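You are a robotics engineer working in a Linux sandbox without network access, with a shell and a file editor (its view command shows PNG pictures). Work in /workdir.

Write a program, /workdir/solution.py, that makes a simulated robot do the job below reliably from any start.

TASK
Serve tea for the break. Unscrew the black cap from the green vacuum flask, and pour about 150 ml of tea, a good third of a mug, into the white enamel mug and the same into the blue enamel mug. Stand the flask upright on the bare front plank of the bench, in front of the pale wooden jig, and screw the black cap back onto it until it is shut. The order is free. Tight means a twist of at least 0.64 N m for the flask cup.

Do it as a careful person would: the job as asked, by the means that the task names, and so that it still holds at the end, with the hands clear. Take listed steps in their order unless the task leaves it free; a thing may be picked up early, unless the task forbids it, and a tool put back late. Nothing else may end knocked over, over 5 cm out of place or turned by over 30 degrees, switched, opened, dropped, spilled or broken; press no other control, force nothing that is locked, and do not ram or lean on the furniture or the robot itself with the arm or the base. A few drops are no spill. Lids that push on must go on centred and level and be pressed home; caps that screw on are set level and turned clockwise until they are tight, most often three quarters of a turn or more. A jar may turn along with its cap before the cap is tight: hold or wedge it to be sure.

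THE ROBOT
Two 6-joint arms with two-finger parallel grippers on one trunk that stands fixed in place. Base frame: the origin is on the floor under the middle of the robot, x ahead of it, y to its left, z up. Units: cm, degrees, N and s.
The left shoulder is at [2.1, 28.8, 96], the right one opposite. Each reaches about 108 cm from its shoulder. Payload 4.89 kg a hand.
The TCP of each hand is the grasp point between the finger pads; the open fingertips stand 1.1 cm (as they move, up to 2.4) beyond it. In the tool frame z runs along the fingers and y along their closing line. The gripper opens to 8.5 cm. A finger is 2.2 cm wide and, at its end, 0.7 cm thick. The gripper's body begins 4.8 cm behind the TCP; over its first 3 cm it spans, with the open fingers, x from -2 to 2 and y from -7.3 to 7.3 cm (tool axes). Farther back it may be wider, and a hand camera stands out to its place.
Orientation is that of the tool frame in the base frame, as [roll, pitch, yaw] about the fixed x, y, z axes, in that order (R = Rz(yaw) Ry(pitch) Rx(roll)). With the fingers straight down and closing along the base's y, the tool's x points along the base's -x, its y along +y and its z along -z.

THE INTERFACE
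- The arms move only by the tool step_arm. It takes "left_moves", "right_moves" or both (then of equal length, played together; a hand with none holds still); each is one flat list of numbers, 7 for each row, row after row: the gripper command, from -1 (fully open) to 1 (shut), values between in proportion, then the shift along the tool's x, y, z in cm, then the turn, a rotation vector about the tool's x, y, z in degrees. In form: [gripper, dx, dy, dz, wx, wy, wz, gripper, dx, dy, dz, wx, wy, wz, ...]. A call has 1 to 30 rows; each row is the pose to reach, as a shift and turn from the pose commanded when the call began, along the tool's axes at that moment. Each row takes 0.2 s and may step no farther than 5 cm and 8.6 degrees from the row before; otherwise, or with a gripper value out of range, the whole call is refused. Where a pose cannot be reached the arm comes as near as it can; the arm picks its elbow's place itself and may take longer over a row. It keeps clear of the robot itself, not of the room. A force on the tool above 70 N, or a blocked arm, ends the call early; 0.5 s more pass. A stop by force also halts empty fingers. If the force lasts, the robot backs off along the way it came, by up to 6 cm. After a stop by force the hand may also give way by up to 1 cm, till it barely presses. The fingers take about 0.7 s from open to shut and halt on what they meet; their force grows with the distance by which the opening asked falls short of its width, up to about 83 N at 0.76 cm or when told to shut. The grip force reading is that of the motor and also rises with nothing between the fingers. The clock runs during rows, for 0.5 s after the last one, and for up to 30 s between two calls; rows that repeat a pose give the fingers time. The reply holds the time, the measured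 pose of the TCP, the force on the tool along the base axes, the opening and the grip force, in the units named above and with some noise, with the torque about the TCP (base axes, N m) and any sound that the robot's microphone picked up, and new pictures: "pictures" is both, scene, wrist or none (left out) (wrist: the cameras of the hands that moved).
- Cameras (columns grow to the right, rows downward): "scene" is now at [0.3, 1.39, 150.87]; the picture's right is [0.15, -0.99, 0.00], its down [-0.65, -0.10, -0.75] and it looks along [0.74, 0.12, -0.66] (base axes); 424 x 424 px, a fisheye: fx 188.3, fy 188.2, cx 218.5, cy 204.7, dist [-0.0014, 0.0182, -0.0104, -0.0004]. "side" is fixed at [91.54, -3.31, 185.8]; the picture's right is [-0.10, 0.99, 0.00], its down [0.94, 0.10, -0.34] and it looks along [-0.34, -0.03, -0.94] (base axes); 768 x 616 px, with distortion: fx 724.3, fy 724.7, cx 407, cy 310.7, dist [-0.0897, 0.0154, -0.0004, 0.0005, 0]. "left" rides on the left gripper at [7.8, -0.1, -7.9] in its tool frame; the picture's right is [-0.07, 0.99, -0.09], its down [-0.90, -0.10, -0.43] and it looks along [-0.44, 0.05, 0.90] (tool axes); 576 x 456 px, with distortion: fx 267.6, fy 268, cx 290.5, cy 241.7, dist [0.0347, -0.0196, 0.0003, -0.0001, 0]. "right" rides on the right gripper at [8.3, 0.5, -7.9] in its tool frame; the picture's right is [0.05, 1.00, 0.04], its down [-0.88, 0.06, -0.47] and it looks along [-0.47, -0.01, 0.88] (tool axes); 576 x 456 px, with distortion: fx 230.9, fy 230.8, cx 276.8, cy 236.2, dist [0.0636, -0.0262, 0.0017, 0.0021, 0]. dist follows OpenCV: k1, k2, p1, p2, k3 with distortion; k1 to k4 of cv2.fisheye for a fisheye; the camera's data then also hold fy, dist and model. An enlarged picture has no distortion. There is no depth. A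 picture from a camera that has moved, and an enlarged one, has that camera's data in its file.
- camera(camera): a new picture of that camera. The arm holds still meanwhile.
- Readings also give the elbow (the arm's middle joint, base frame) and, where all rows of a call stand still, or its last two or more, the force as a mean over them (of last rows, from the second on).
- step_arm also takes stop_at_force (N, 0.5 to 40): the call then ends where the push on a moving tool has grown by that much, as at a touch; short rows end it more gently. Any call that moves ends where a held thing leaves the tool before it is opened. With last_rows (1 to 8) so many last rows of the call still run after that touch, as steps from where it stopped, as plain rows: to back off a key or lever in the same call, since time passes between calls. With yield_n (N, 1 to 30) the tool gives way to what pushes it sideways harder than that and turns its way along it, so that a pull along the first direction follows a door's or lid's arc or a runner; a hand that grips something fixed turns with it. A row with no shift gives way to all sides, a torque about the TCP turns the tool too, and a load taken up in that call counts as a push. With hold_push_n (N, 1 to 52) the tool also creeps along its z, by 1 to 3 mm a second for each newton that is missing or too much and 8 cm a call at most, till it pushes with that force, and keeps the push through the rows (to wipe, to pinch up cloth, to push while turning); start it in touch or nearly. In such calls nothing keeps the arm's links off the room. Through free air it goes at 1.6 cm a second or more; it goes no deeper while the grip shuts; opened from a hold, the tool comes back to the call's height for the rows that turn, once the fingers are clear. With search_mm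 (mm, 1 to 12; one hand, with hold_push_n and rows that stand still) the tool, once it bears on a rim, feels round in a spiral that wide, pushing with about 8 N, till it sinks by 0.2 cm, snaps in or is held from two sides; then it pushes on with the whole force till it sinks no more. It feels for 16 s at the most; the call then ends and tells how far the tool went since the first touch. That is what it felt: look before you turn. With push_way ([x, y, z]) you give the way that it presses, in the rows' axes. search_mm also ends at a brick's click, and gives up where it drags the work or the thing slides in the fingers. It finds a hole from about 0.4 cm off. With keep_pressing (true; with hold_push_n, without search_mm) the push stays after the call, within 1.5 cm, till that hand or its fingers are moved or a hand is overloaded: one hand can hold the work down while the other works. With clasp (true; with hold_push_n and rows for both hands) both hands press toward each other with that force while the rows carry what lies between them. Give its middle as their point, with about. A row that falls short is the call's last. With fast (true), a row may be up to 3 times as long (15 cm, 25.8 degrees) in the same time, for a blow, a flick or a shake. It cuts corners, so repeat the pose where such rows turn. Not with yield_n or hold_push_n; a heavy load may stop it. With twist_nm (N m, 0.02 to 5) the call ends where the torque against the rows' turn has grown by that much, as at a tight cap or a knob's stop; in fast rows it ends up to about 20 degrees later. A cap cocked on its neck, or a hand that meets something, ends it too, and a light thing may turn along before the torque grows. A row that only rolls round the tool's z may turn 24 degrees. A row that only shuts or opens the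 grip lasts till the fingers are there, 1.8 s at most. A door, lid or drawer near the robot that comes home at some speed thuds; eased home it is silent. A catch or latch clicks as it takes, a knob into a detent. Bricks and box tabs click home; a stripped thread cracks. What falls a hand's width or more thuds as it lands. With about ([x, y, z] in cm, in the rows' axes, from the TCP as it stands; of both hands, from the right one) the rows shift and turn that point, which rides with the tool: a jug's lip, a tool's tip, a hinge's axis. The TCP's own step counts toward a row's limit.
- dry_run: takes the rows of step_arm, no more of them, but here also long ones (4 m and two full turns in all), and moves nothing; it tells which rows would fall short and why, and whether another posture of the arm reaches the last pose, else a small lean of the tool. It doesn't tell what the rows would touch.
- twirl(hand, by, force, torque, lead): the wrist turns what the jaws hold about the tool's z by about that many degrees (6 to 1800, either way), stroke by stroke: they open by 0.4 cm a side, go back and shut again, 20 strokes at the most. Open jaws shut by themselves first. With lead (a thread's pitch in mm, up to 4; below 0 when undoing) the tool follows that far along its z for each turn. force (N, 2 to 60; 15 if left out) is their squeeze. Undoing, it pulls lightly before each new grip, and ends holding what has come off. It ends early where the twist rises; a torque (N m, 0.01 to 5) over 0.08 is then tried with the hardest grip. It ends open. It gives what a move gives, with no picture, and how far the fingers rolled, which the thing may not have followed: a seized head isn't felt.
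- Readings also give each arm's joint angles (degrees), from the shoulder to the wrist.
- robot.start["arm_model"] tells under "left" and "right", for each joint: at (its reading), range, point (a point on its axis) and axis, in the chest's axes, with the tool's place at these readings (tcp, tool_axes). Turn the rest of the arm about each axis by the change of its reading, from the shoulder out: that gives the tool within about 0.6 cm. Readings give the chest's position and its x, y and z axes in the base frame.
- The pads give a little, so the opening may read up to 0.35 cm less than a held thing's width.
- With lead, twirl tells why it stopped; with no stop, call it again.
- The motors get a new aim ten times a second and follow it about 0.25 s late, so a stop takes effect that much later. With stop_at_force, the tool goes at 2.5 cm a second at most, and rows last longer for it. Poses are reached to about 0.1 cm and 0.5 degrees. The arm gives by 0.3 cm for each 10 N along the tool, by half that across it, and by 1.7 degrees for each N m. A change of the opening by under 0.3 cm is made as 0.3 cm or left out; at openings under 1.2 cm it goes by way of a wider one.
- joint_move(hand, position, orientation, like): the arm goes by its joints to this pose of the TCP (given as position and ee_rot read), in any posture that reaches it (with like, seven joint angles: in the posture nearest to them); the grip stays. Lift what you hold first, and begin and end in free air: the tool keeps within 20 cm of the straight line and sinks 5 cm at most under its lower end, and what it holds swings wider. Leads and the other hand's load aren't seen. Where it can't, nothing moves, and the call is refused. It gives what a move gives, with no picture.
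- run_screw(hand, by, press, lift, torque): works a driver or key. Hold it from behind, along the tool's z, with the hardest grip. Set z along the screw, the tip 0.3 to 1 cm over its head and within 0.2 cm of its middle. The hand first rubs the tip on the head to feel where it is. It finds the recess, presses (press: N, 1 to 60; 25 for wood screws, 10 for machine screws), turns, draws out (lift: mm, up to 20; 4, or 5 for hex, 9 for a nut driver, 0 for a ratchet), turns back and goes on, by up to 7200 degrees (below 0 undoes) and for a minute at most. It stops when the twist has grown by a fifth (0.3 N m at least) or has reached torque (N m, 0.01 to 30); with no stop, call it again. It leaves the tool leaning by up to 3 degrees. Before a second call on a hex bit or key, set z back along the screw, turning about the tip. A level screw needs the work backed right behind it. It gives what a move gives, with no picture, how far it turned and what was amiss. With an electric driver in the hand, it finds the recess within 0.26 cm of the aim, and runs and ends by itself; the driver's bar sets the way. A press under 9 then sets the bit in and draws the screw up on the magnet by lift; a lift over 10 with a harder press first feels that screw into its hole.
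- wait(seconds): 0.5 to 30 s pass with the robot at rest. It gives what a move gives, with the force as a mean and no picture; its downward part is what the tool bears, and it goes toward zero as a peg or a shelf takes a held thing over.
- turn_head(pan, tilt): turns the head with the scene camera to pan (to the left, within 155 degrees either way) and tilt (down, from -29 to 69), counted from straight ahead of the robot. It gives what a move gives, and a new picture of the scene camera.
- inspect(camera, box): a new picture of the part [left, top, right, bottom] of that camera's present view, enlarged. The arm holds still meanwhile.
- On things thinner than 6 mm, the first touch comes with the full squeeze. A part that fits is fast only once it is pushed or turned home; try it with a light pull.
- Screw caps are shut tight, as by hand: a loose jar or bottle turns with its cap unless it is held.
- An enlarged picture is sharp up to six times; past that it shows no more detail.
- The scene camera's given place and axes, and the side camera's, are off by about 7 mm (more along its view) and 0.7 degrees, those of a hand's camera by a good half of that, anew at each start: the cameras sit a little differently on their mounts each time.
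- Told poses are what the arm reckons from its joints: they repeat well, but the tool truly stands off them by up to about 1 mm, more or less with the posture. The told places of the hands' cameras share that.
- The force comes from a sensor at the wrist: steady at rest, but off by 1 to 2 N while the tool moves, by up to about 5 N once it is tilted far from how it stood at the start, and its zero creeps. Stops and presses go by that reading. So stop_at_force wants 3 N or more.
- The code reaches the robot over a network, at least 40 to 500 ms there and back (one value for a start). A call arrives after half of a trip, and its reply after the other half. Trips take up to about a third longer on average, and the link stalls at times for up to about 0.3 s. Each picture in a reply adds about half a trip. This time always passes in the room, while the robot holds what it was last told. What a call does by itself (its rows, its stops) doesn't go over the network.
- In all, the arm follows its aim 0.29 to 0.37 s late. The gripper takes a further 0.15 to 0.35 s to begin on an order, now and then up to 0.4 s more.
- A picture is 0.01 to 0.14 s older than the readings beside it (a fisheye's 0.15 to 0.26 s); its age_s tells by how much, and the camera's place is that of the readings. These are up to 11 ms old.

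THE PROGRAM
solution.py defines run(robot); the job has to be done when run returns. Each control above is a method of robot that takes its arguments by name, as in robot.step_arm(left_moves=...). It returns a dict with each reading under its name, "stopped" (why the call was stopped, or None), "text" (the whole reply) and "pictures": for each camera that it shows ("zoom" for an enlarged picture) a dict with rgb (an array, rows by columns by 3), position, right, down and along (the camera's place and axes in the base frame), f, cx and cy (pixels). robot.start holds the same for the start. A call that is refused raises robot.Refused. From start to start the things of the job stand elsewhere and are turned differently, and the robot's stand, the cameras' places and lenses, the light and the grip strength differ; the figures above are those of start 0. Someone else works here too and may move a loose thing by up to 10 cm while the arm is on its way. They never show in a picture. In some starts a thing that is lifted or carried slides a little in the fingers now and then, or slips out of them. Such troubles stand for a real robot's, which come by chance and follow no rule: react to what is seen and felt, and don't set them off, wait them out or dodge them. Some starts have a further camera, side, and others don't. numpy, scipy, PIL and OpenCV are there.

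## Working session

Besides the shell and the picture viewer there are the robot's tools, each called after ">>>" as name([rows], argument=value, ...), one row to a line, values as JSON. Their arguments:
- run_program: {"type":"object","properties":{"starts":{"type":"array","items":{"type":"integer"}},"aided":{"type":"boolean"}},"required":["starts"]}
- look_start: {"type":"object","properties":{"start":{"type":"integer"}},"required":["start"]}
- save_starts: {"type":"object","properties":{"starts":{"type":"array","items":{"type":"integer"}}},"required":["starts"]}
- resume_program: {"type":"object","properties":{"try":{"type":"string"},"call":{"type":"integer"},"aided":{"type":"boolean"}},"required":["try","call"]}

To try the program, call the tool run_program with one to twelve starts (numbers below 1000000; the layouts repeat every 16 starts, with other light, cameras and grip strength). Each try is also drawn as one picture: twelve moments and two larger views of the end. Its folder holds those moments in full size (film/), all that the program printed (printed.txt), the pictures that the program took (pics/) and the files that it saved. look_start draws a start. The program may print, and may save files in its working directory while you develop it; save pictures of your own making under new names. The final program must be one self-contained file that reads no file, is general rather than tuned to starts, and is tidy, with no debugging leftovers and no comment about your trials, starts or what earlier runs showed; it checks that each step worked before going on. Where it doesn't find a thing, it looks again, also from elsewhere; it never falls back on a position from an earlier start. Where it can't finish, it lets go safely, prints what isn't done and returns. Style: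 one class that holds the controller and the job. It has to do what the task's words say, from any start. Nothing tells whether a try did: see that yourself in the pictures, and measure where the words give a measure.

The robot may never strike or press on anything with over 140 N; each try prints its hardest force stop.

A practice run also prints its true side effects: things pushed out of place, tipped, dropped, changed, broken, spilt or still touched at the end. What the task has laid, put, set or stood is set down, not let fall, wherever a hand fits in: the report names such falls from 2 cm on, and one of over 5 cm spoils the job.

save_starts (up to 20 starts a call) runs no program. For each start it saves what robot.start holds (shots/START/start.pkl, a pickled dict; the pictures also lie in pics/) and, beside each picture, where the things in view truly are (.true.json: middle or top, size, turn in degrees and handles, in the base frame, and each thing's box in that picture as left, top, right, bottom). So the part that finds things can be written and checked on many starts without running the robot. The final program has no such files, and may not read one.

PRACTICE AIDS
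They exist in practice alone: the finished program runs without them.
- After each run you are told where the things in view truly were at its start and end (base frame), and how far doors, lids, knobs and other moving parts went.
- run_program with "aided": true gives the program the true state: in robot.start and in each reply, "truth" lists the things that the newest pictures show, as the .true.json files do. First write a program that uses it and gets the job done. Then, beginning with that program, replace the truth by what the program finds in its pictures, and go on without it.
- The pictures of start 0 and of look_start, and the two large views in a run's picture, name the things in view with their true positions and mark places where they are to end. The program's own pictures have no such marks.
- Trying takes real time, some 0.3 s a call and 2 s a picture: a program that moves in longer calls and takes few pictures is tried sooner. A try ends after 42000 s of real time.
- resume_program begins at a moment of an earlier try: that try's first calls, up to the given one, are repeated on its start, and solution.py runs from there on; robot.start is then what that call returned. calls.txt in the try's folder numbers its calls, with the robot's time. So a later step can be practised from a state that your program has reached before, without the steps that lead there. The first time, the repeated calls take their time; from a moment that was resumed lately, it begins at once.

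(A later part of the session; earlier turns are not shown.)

```bash
cd /workdir/dev && wc -l tea.py && sed -n 1,420p tea.py
```

```text
910 tea.py
"""Serve tea: open the vacuum flask, pour two mugs, cap the flask and stand it on the plank.

One hand, the holder, grips the flask from the side and pours; the other, the capper, works
the cap from above. Units are cm, degrees, N, N m, s and ml. Poses are 4 x 4 matrices in the
base frame; a flask's pose has its origin in the middle of the foot and z along its axis.
"""
import math

import cv2
import numpy as np
from numpy.linalg import inv, norm
from scipy import ndimage
from scipy.optimize import least_squares
from scipy.spatial import ConvexHull
from scipy.spatial.transform import Rotation

AHEAD, LEFT, UP = np.eye(3)
SIDE = {"left": 1, "right": -1}
OTHER = {"left": "right", "right": "left"}

# The arm: the wrist's sideways offset and links, and the stretch with bent and straight elbow.
WRIST_OFFSET, WRIST_LINK, TOOL_LENGTH = 13.4, 10.0, 24.2
EASY_STRETCH, FULL_STRETCH = 79.3, 81.5

# The flask's parts as (height, radius) rings about its axis, and the mug.
BODY = [(1.35, 3.74), (18.95, 3.8), (19.25, 3.65)]
NECK = [(15.0, 2.73), (25.3, 2.73)]
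CAP = [(19.9, 3.73), (26.5, 3.73)]
LIP_HEIGHT, LIP_RADIUS = NECK[1]
FOOT_RADIUS, CAP_SEAT = 3.8, CAP[0][0]
MUG_HEIGHT, MUG_DEPTH, RIM_RADIUS, WALL_RADIUS = 8.0, 7.6, 4.3, 4.05
PLANK_THICKNESS = 2.8

# The most tea that the flask keeps at each tilt.
TILTS = (66, 82, 84, 88, 90, 92, 96, 100, 108)
KEPT = (620, 345, 290, 200, 140, 85, 20, 5, 0)

# How the job is done.
SERVING, ENOUGH = 150.0, 130.0
TIGHT = 0.64
GRIP_HEIGHT, GRIP_PITCH = 13.0, 5.0
CAP_GRIP_HEIGHT, CAP_LIFT, CAP_TURN = 23.0, 8.0, 290.0
HOVER, MUG_ROOM = 1.6, 14.0
LOOK_TILT, LOOK_TURN, DRY_TILT = 25.0, 30.0, TILTS[0]


# ---------------------------------------------------------------- geometry

def heading(angle):
    return np.array([math.cos(math.radians(angle)), math.sin(math.radians(angle)), 0.0])


def bearing(vector):
    return math.degrees(math.atan2(vector[1], vector[0]))


def circle(count):
    return np.array([heading(360 * k / count) for k in range(count)])


def shift(vector):
    pose = np.eye(4)
    pose[:3, 3] = vector
    return pose


def turn(axis, angle):
    pose = np.eye(4)
    pose[:3, :3] = Rotation.from_rotvec(np.radians(angle) * axis).as_matrix()
    return pose


def place(pose):
    return pose[:3, 3]


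def rotvec(pose):
    return np.degrees(Rotation.from_matrix(pose[:3, :3]).as_rotvec())


def pointing(pitch):
    """A tool whose fingers point ahead and down by pitch, with its camera on top."""
    return turn(LEFT, 90 + pitch) @ turn(UP, 180)


def apart(point, start, end=None):
    """Level distance of a point from another one, or from a stretch."""
    offset = (point - start)[:2]
    if end is not None:
        way = (end - start)[:2]
        offset = offset - way * np.clip(offset @ way / (way @ way + 1e-9), 0, 1)
    return float(norm(offset))


def displacement(flask, other):
    """How far two poses of the flask differ, at the grip or at the lip."""
    return max(norm((flask - other) @ [0, 0, height, 1]) for height in (GRIP_HEIGHT, LIP_HEIGHT))


def eased(steps):
    """Shares of a way that start and end softly and never grow by over 1 / steps."""
    count = max(1, math.ceil(steps * math.pi / 2))
    return (1 - np.cos(np.linspace(0, math.pi, count + 1)[1:])) / 2


def glide(*poses, stride=4.0):
    """Small steps along the straight ways from each of these poses to the next."""
    legs = [(start, place(end) - place(start), rotvec(inv(start) @ end))
            for start, end in zip(poses, poses[1:])]
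    lengths = [max(norm(way) / stride, norm(twist) / 7.5, 1e-3) for _, way, twist in legs]
    ends, path = np.cumsum(lengths), []
    for done in eased(ends[-1]) * ends[-1]:
        leg = np.searchsorted(ends, done - 1e-6)
        (start, way, twist), share = legs[leg], 1 - (ends[leg] - done) / lengths[leg]
        path.append(shift(way * share) @ start @ turn(twist, share))
    return path


def brimming(tea):
    """The tilt at which the flask keeps just this much tea."""
    return np.interp(tea, KEPT[::-1], TILTS[::-1])


def pour_pose(mug, toward, tilt):
    """The flask tilted toward a mug: its foot skims the bench and its lip ends over the middle.

    While nearly upright it is also turned about its axis, so that the holder's camera sees the mug.
    """
    cos, sin = heading(tilt)[:2]
    height = max(MUG_HEIGHT + 1.5 + 5 * max(cos, 0),
                 HOVER + LIP_HEIGHT * cos + (FOOT_RADIUS - LIP_RADIUS) * sin)
    distance = np.interp(tilt, [0, LOOK_TILT, 60], [MUG_ROOM + 0.5, 21, 23])
    short = max(0.3, distance - LIP_HEIGHT * sin - LIP_RADIUS * cos)
    look = LOOK_TURN * np.interp(tilt, [LOOK_TILT, DRY_TILT], [1, 0])
    return (shift(mug) @ turn(UP, toward) @ shift([-short, 0, height]) @ turn(LEFT, tilt)
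            @ shift([-LIP_RADIUS, 0, -LIP_HEIGHT]) @ turn(UP, -np.sign(toward) * (90 - look)))


# ---------------------------------------------------------------- vision

def camera_axes(picture):
    return np.array([picture["right"], picture["down"], picture["along"]])


def project(picture, points):
    seen = (points - picture["position"]) @ camera_axes(picture).T
    x, y = (seen[..., k] / np.maximum(seen[..., 2], 1e-3) for k in (0, 1))
    k = picture.get("dist")
    if picture.get("model") == "fisheye":
        radius = np.hypot(x, y) + 1e-9
        angle = np.arctan(radius)
        scale = angle * np.polyval([*k[3::-1], 1], angle ** 2) / radius
        x, y = x * scale, y * scale
    elif k is not None:
        square = x * x + y * y
        scale = np.polyval([k[4], k[1], k[0], 1], np.minimum(square, 3))
        x, y = (x * scale + 2 * k[2] * x * y + k[3] * (square + 2 * x * x),
                y * scale + 2 * k[3] * x * y + k[2] * (square + 2 * y * y))
    return np.stack([picture["f"] * x + picture["cx"],
                     picture.get("fy", picture["f"]) * y + picture["cy"]], -1)


def unproject(picture, pixels):
    """Pixels as points on the camera's undistorted plane at distance 1."""
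    lens = np.array([[picture["f"], 0, picture["cx"]],
                     [0, picture.get("fy", picture["f"]), picture["cy"]], [0, 0, 1.0]])
    model = cv2.fisheye if picture.get("model") == "fisheye" else cv2
    dist = np.asarray(picture.get("dist", np.zeros(5)), float)
    return model.undistortPoints(np.ascontiguousarray(pixels[:, None]), lens, dist)[:, 0]


def sample(image, pixels):
    """The image at a grid of pixels; not a number outside it."""
    pixels = np.clip(pixels, -9, 9999).astype(np.float32)
    return cv2.remap(image.astype(np.float32), pixels[..., 0], pixels[..., 1], cv2.INTER_LINEAR,
                     borderValue=(math.nan,) * 3)


def shade(picture, points):
    """Log brightness at a grid of points in the room."""
    return np.log(sample(picture["rgb"][..., :2].mean(2), project(picture, points)) + 12)


def green_outline(picture):
    """Outline of the largest green patch, on the camera's plane, or None."""
    rgb = cv2.GaussianBlur(picture["rgb"].astype(np.float32), (0, 0), 0.8)
    green = (rgb[..., 1] - np.maximum(rgb[..., 0], rgb[..., 2])) / (rgb[..., 1] + 10)
    labels, count = ndimage.label(ndimage.binary_opening(green > 0.2, iterations=2))
    sizes = np.bincount(labels.ravel())[1:]
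    if not count or sizes.max() < 150:
        return None
    core = labels == sizes.argmax() + 1
    patches = ndimage.binary_opening(green > 0.35 * np.median(green[core]), iterations=2)
    labels = ndimage.label(cv2.morphologyEx(np.uint8(patches), cv2.MORPH_CLOSE, np.ones((5, 5))))[0]
    patch = np.uint8(labels == np.bincount(labels[core]).argmax())
    contours = cv2.findContours(patch, cv2.RETR_EXTERNAL, cv2.CHAIN_APPROX_NONE)[0]
    pixels = max(contours, key=len)[:, 0].astype(float)
    outward = ndimage.gaussian_filter1d(pixels, 4, axis=0, order=1, mode="wrap")[:, ::-1] * [-1, 1]
    outward /= norm(outward, axis=1, keepdims=True) + 1e-9
    steps = np.arange(-1.5, 2.5 + 0.012 * math.sqrt(patch.sum()), 0.25)
    colours = sample(rgb, pixels[:, None] + steps[:, None] * outward[:, None])
    jumps = norm(colours[:, 4:] - colours[:, :-4], axis=2)
    pixels = (pixels + steps[2 + jumps.argmax(1), None] * outward)[np.isfinite(jumps).all(1)]
    return unproject(picture, pixels[::1 + len(pixels) // 300]) if len(pixels) > 30 else None


def outline_gaps(picture, outline, flask, capped, body=BODY):
    """Pixels by which an outline lies outside the flask's green."""
    def outside(rings):
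        points = np.concatenate([circle(36) * radius + UP * height for height, radius in rings])
        seen = (points @ flask[:3, :3].T + place(flask) - picture["position"]) @ camera_axes(picture).T
        sides = ConvexHull(seen[:, :2] / np.maximum(seen[:, 2:], 0.3)).equations
        return (outline @ sides[:, :2].T + sides[:, 2]).max(1) * picture["f"]

    gaps = np.minimum(outside(body), outside(NECK))
    return np.maximum(gaps, -outside(CAP)) if capped else gaps


def robust_fit(gaps, guess, tolerance):
    """The values that close most of the gaps, and the share of gaps that they close."""
    values = least_squares(gaps, guess, loss="cauchy", f_scale=3 * tolerance, max_nfev=15).x
    fit = least_squares(gaps, values, loss="cauchy", f_scale=tolerance / 2, max_nfev=25)
    return fit.x, np.mean(np.abs(fit.fun) < tolerance)


def find_flask(picture, capped):
    """The foot of the flask where it stands upright in the picture, or None."""
    outline = green_outline(picture)
    if outline is None:
        return None
    rays = np.c_[outline, np.ones(len(outline))] @ camera_axes(picture)
    right, left = np.percentile([bearing(ray) for ray in rays], [5, 95])
    distance = BODY[0][1] / heading((left - right) / 2)[1]
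    slope = np.max(rays[:, 2] / norm(rays[:, :2], axis=1))
    top = picture["position"] + distance * (heading((left + right) / 2) + slope * UP)
    guess = top - UP * (BODY[2][0] if capped else LIP_HEIGHT)
    change, share = robust_fit(
        lambda change: outline_gaps(picture, outline, shift(guess + change), capped), np.zeros(3), 2)
    return guess + change if share > 0.5 else None


def find_held_flask(picture, flask, capped):
    """The pose to which a held flask has slid and swivelled between the pads, or None."""
    def slid(values):
        return (flask @ shift(values[:3] + UP * GRIP_HEIGHT) @ turn(LEFT, values[3])
                @ shift(-UP * GRIP_HEIGHT))

    def gaps(values):
        footless = [(-30, BODY[0][1]), *BODY[1:]]
        return outline_gaps(picture, outline, slid(values), capped, footless)

    outline = green_outline(picture)
    if outline is None:
        return None
    guesses = [np.array([0, 0, -drop, 0]) for drop in np.arange(0, 10, 0.5)]
    values, share = robust_fit(gaps, min(guesses, key=lambda g: np.log1p(gaps(g) ** 2 / 25).sum()), 2)
    return slid(values) if share > 0.3 else None


def find_rims(picture, middle, reach):
    """Likely middles of mug rims (dark rings, white within) at the height of middle, best first."""
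    cell, border = 0.15, 34
    x, y = np.mgrid[-reach - 5:reach + 5:cell, -reach - 5:reach + 5:cell]
    points = middle + np.stack([x, y, 0 * x], -1)
    top, size = shade(picture, points), len(x) - 2 * border

    def beside(offset):
        row, column = border + np.round(offset[:2] / cell).astype(int)
        return top[row:row + size, column:column + size]

    score = 0
    for way in circle(40):
        ring = np.minimum(beside(way * (RIM_RADIUS - 0.08)), beside(way * (RIM_RADIUS + 0.08)))
        for weight, radius in ((0.6, RIM_RADIUS - 0.45), (0.4, RIM_RADIUS + 0.45)):
            score += weight / 40 * np.nan_to_num(np.clip((beside(way * radius) - ring) / 0.35, -0.3, 1))
    peaks = np.argwhere((score == ndimage.maximum_filter(score, 140)) & (score > 0.42))
    return sorted(((score[i, j], points[i + border, j + border]) for i, j in peaks), key=lambda p: -p[0])


def fit_rim(picture, middle):
    """The exact middle of a rim that lies near the given one."""
    ways, radii = circle(90), RIM_RADIUS + np.arange(-0.8, 0.81, 0.05)
    spokes = ndimage.gaussian_filter1d(shade(picture, middle + ways[:, None] * radii[:, None]), 1.2)
    darkness = np.nan_to_num(np.minimum(spokes[:, :-12], spokes[:, 12:]) - spokes[:, 6:-6])
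    ring = (ways * radii[6 + darkness.argmax(1), None])[darkness.max(1) > 0.12, :2]

    def gaps(values):
        return np.r_[norm(ring - values[:2], axis=1) - RIM_RADIUS - values[2], values[2]]

    values = robust_fit(gaps, np.zeros(3), 0.1)[0]
    return middle + [values[0], values[1], 0]


def tea_volume(picture, rim):
    """The tea in a mug, from where its far wall turns from white to brown; 0 if none shows."""
    away = bearing(rim - picture["position"])
    ways, depths = np.array([heading(away + a) for a in range(-30, 31, 2)]), np.arange(0.3, 7.6, 0.05)
    points = rim + ways[:, None] * WALL_RADIUS - depths[:, None] * UP
    sights = picture["position"] - points
    crossings = points + sights * (depths / sights[..., 2])[..., None]
    wall = sample(picture["rgb"], project(picture, points))
    wall[norm(crossings - rim, axis=2) > WALL_RADIUS] = math.nan
    wall = ndimage.gaussian_filter1d(wall, 1, axis=1)
    brown = (wall[..., 0] - wall[..., 2]) / (wall[..., 0] + wall[..., 2] + 10)
    levels = []
    for browning, blue in zip(np.nan_to_num(brown[:, 10:] - brown[:, :-10]), wall[..., 2]):
        if browning.max() > 0.12:
            drop = np.nan_to_num(blue[3:-7] - blue[7:-3]) * (browning > browning.max() / 2)
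            levels.append(MUG_DEPTH - depths[5 + drop.argmax()])
    return math.pi * WALL_RADIUS ** 2 * np.median(levels) if len(levels) > 8 else 0.0


def find_front_edge(picture, foot):
    """A point on the front edge of the plank on which foot stands, and the way inward from it."""
    depth, along = np.mgrid[-34:-1:0.25, -45:45:1.0]
    underside = foot - UP * PLANK_THICKNESS
    options = []
    for angle in np.arange(-20, 20.1, 0.5):
        strip = shade(picture, underside + depth[..., None] * heading(angle)
                      + along[..., None] * heading(angle + 90))
        jumps = np.nan_to_num(np.clip(strip[4:] - strip[:-4], 0, 1)).mean(1)
        options.append((jumps.max(), angle, depth[2 + jumps.argmax(), 0]))
    jump, angle, offset = max(options)
    return (foot + offset * heading(angle), heading(angle)) if jump > 0.25 else None


# ---------------------------------------------------------------- controller and job

class TeaServer:
    def __init__(self, robot):
        self.robot = robot
        self.now = robot.start
        self.grip = {"left": -1, "right": -1}
        chest = np.array(self.now["chest axes"]).T
        self.bases = {hand: self.now["chest position"] + chest @ self.now["arm_model"][hand]["point"][0]
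                      for hand in SIDE}
        self.holder = self.capper = None
        self.camera_error = None            # of the holder's camera, in its tool's axes
        self.foot = None                    # where the flask last stood
        self.mugs = {}                      # the middles of their feet, under "left" and "right"
        self.edge = self.inward = None      # the plank's front edge
        self.hold = None                    # the holder's pose in the frame of the held flask
        self.leaning = None                 # pour_pose's arguments while the flask is tilted
        self.dry_tilt = DRY_TILT            # up to which no tea runs
        self.capped = True
        self.todo = ["unscrew the cap", "fill the left mug", "fill the right mug",
                     "screw the cap on tight", "stand the flask on the plank"]

    # ------------------------------------------------------------ arms

    def call(self, control, **arguments):
        self.now = getattr(self.robot, control)(**arguments)
        return self.now["stopped"]

    def tool(self, hand):
        pose = shift(self.now[f"{hand}_position"])
        pose[:3, :3] = Rotation.from_euler("xyz", self.now[f"{hand}_ee_rot"], degrees=True).as_matrix()
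        return pose

    def follow(self, hand, poses, **options):
        """Take the tool through the poses; returns why it stopped early, if it did."""
        start = self.tool(hand)
        for first in range(0, len(poses), 30):
            part = poses[first:first + 30]
            rows = [[self.grip[hand], *place(step), *rotvec(step)] for step in inv(start) @ part]
            if self.call("step_arm", **{f"{hand}_moves": np.ravel(rows).tolist()}, **options):
                return self.now["stopped"]
            start = part[-1]
        return None

    def move(self, hand, *poses, stride=4.0):
        """Go through these poses in free air, and make sure of being at the last."""
        for route in (poses, poses[-1:], poses[-1:]):
            stopped = self.follow(hand, glide(self.tool(hand), *route, stride=stride))
            if stopped:
                raise RuntimeError(f"the {hand} hand was stopped: {stopped}")
            if norm(place(self.tool(hand)) - place(poses[-1])) < 0.5:
                return
        raise RuntimeError(f"the {hand} hand cannot reach its aim")

    def probe(self, hand, way, stride=0.5, force=4):
        """Go this way gently; tells whether something stopped the hand."""
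        shares = np.linspace(0, 1, math.ceil(norm(way) / stride) + 1)[1:]
        poses = [shift(way * share) @ self.tool(hand) for share in shares]
        return bool(self.follow(hand, poses, stop_at_force=force))

    def lower(self, hand, drop):
        """Sink by about this much, the last bit very gently; tells whether something bore the hand."""
        return self.probe(hand, -UP * max(0, drop - 0.5)) or self.probe(hand, -UP * 1.4, 0.15)

    def set_grip(self, hand, grip):
        self.grip[hand] = grip
        self.follow(hand, [self.tool(hand)])

    def grips(self, hand):
        """Whether the shut fingers have something as wide as the flask or its cap between them."""
        return 6.2 < self.now[f"{hand}_opening"] < 8.0

    def strain(self, hand, pose):
        """A cost that is 0 while elbow and wrist are well bent in this pose, and grows as they straighten."""
        fingers = pose[:3, 2]
        wrist = place(pose) - TOOL_LENGTH * fingers - self.bases[hand]
        swing = math.degrees(math.asin(WRIST_OFFSET / max(WRIST_OFFSET, norm(wrist[:2]))))
        across = heading(bearing(wrist) + SIDE[hand] * swing + 90)
        link = np.cross(fingers, across) * (1 if hand == self.holder else -1)
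        bend = norm(link) + 1e-9
        stretch = norm(np.cross(wrist + WRIST_LINK * link / bend, across))
        if stretch > FULL_STRETCH:
            return math.inf
        return (max(0, stretch - EASY_STRETCH) / 0.4) ** 2 + (max(0, 0.6 - bend) / 0.09) ** 2

    # ------------------------------------------------------------ looking

    def zoom(self, scene, point, half):
        """An enlarged part of the scene picture."""
        u, v = np.clip(project(scene, point), half, len(scene["rgb"]) - half)
        box = [int(u - half), int(v - half), int(u + half), int(v + half)]
        return self.robot.inspect(camera="scene", box=box)["pictures"]["zoom"]

    def survey(self):
```

```bash
cd /workdir/dev && cat d1.py logtail.py ed.py ev.py show.py inhand.py v3.py v1.py; ls /workdir /workdir/runs | head -80
```

```text
class Dev(TeaServer):
    tested=False
    def dose(self,amount):
        if not self.tested:
            self.tested=True; H=self.holder
            self.follow(H,[pour_pose(*self.leaning,62)@self.hold])
            for t in (64.5,67,68):
                out=[self.weigh([pour_pose(*self.leaning,t)@self.hold]*3)]
                out+=[self.weigh([self.tool(H)]) for _ in range(2)]
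                print(t,np.diff(out,axis=0).T.round(1).tolist(),end=' ')
            print()
        return amount


import pickle, time, traceback
class Logged:
    def __init__(s,robot):
        s.r=robot; s.start=robot.start; s.Refused=robot.Refused; s.log=[]; s.S=None
    def __getattr__(s,name):
        f=getattr(s.r,name)
        def g(**kw):
            t=time.time(); tag='>'.join(fr.name for fr in traceback.extract_stack()[:-1] if hasattr(Dev,fr.name) and fr.name not in('run','do_job','call','follow'))
            r=f(**kw); r['wall']=(t,time.time())
            import copy
            r['state']=copy.deepcopy({k:v for k,v in vars(s.S).items() if k not in('robot','now')})
            s.log.append((len(s.log)+1,name,tag,kw,r)); return r
        return g
def run(robot):
    L=Logged(robot); L.S=Dev(L)
    try: L.S.run()
    finally: pickle.dump(L.log,open('log.pkl','wb'))
s=open('/workdir/dev/tea.py').read()
def rep(a,b,cnt=1):
    global s
    assert s.count(a)==cnt,(s.count(a),a)
    s=s.replace(a,b)
def between(a,b,new):
    global s
    assert s.count(a)==1,(s.count(a),a)
    i=s.index(a); j=s.index(b,i)
    s=s[:i]+new+s[j:]
def save(): open('/workdir/dev/tea.py','w').write(s)
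import sys
from inhand import *
np.set_printoptions(precision=1,suppress=True,linewidth=250)
for n,L in logs(sys.argv[1]):
    out=[]; mugs=None; foff=None; coff=None; fpos=None; t=0; mine=99
    for k,name,tag,kw,r in L:
        if 'left_position' not in r: continue
        st=r['state']; H,C=st['holder'],st['capper']; t=r['clock']; T=r.get('truth',[]); short='>'.join(tag.split('>')[-2:])
        if not H: continue
        mine=min(mine,r[H+'_joint angles'][3],r[C+'_joint angles'][3])
        ms=[m['centre'] for m in T if 'mug' in m['name']]
        if len(ms)==2:
            if mugs is not None and np.abs(np.subtract(ms,mugs)).max()>0.25: out.append(f'MUG {k} {short} {mugs}->{ms}')
            mugs=ms
        f=[m for m in T if m['name']=='vacuum flask']; c=[m for m in T if m['name']=='flask cup']
        if f and st['hold'] is not None:
            o=place(inv(tool(r,H))@shift(f[0]['centre'])); fpos=None
            if foff is not None and norm(o-foff)>0.3: out.append(f'slide {k} {short} {o-foff}')
            if foff is None or norm(o-foff)>0.3: foff=o
        elif f:
            foff=None
            if fpos is not None and norm(np.subtract(f[0]['centre'],fpos))>0.35: out.append(f"FLASK {k} {short} {fpos}->{f[0]['centre']}")
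            fpos=f[0]['centre']
        if c and not st['capped']:
            o=place(inv(tool(r,C))@shift(c[0]['centre']))
            if coff is not None and norm(o-coff)>0.3: out.append(f"capslide {k} {short} {o-coff} {c[0]['tilt']}")
            if coff is None or norm(o-coff)>0.3: coff=o
        if name=='twirl': out.append(f"tw{r['fingers rolled']:.0f}"+('' if 'come off' in str(r['stopped']) or 'torque asked' in str(r['stopped']) else ' '+str(r['stopped'])))
        elif 'search_mm' in kw: out.append(f"SEARCH {k} {r['stopped']}")
        elif r['stopped'] and 'lower' not in tag: out.append(f"STOP {k} {short} {r['stopped'][:100]}")
        if tag.endswith('regrip>stand_flask>set_grip'): out.append('regrip')
        out+=[f'!{k} {a[:30]} {r[a] if "sound" in a else ""}' for a in r if 'reach' in a or 'sound' in a]
    print(n,H,f't{t:.0f} w{L[-1][4]["wall"][1]-L[0][4]["wall"][0]:.0f} e{mine:.0f}','; '.join(out)[:900])
import sys
from ld import *
np.set_printoptions(precision=1,suppress=True,linewidth=250)
a,b=(int(sys.argv[2]),int(sys.argv[3])) if len(sys.argv)>3 else (0,9999)
for n,L in logs(sys.argv[1]):
    print(n)
    for k,name,tag,kw,r in L:
        if not a<=k<=b: continue
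        h=kw.get('hand') or ('left' if 'left_moves' in kw else 'right' if 'right_moves' in kw else r['state']['holder'])
        s=f"{k} {'' if name=='step_arm' else name} {'>'.join(tag.split('>')[-3:])}"
        if 'clock' in r and h and h+'_position' in r:
            s+=f" t{r['clock']} {h[0]} {np.array(r[h+'_position'])} F{np.array(r[h+'_force'])} Tz{r[h+'_ft_torque'][2]} o{r[h+'_opening']} e{r[h+'_joint angles'][3]:.0f} r{r[h+'_joint angles'][6]:.0f}"
            if r['stopped']: s+=' STOP '+r['stopped'][:90]
            if name=='twirl': s+=f" rolled {r.get('fingers rolled')} {r.get('strokes')}"
            s+=''.join(' !'+k for k in r if 'reach' in k or 'sound' in k or 'clear' in k)
        elif name=='camera' and '-c' not in sys.argv: continue
        print(s)
import sys
from ld import logs
from tea import *
np.set_printoptions(precision=2,suppress=True,linewidth=250)
def tool(r,h):
    p=shift(r[h+'_position']); p[:3,:3]=Rotation.from_euler('xyz',r[h+'_ee_rot'],degrees=True).as_matrix(); return p
def shots(L):
    last=None
    for i,(k,name,tag,kw,r) in enumerate(L):
        if 'left_position' in r: last=r
        if name=='camera':
            st=r['state']; H=kw['camera']; pic=dict(r['pictures'][H]); T=tool(last,H)
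            if st['camera_error'] is not None and H==st['holder']: pic['position']=pic['position']+T[:3,:3]@st['camera_error']
            yield k,tag,st,pic,T,r,last
if __name__=='__main__':
  for n,L in logs(sys.argv[1]):
    print(n,L[-1][4]['state']['camera_error'])
    for k,tag,st,pic,T,r,last in shots(L):
        f=[t for t in r.get('truth',[]) if t['name']=='vacuum flask']
        s=f"{k} {'>'.join(tag.split('>')[-3:-1])}"
        if st['hold'] is None:
            e=find_flask(pic,st.get('capped',st.get('cap_lift') is not None))
            if f and e is not None: s+=f" err {e+UP*12.65-f[0]['centre']}"
        else:
            fl=T@np.linalg.inv(st['hold']); I=np.linalg.inv(fl); e=find_held_flask(pic,fl,st.get('capped',st.get('cap_lift') is not None))
            if f: s+=f" true {place(I@shift(f[0]['centre']))-UP*12.65} tilt {f[0]['tilt']-math.degrees(math.acos(min(1,fl[2,2]))):.0f}"
            if e is not None: s+=f" seen {place(I@e@shift(UP*12.65))-UP*12.65} {rotvec(I@e)[1]:.1f} top {place(I@e@shift(UP*25))[:2]}"
        print(s)
from inhand import *
from multiprocessing import Pool
def job(a):
    n,k,pic,fl,true,capped=a; out=[]
    for d in (0,1.3):
        e=find_held_flask(pic,true@shift(UP*d),capped)
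        out.append(np.full(4,9.) if e is None else np.r_[place(inv(true)@e@shift(UP*13))-UP*13,rotvec(inv(true)@e)[1]])
    return n,k,np.array(out)
J=[]
for n,L in logs(sys.argv[1]):
    for k,tag,st,pic,T,r,last in shots(L):
        f=[t for t in r.get('truth',[]) if t['name']=='vacuum flask']
        if st['hold'] is None or not f or (n.endswith('40') and k>38): continue
        R=T@inv(pointing(5)); R[:3,3]=f[0]['centre']
        J.append((n,k,pic,None,R@shift(-UP*12.65),st['capped']))
with Pool(8) as p: O=p.map(job,J)
for n in sorted({o[0] for o in O}):
    A=np.concatenate([o[2] for o in O if o[0]==n]); print(n,len(A),A.mean(0),A.std(0),np.abs(A).max(0))
from inhand import *
from mont import mont
ims=[]
for n,L in logs(sys.argv[1]):
    for k,tag,st,pic,T,r,last in shots(L):
        if str(k) not in sys.argv[2:]: continue
        fl=T@np.linalg.inv(st['hold']); e=find_held_flask(pic,fl,st['capped'])
        im=pic['rgb'][...,::-1].copy()
        o=green_outline(pic); P=project(pic,pic['position']+np.c_[o,np.ones(len(o))]@camera_axes(pic))
        g=outline_gaps(pic,o,e,st['capped'])
        for p,gg in zip(P,g): cv2.circle(im,(int(p[0]),int(p[1])),1,(0,255,255) if abs(gg)<2 else (0,0,255) if gg>0 else (255,0,255),-1)
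        ims.append(im)
mont(ims,3,'m1.png',420)
/workdir:
dev
pics
runs
shots
solution.py
start0

/workdir/runs:
002_start3
003_start3
004_start3
006_start1
006_start2
006_start4
007_start1
007_start3
007_start4
007_start9
008_start0
008_start1
008_start10
008_start11
008_start12
008_start13
008_start17
008_start2
008_start5
008_start6
008_start7
008_start8
009_start0
009_start10
009_start11
009_start7
010_start32
010_start33
010_start34
010_start35
010_start36
010_start37
010_start38
010_start39
010_start40
010_start41
010_start42
010_start43
011_start33
012_start33
013_start33
014_start32
015_start35
```

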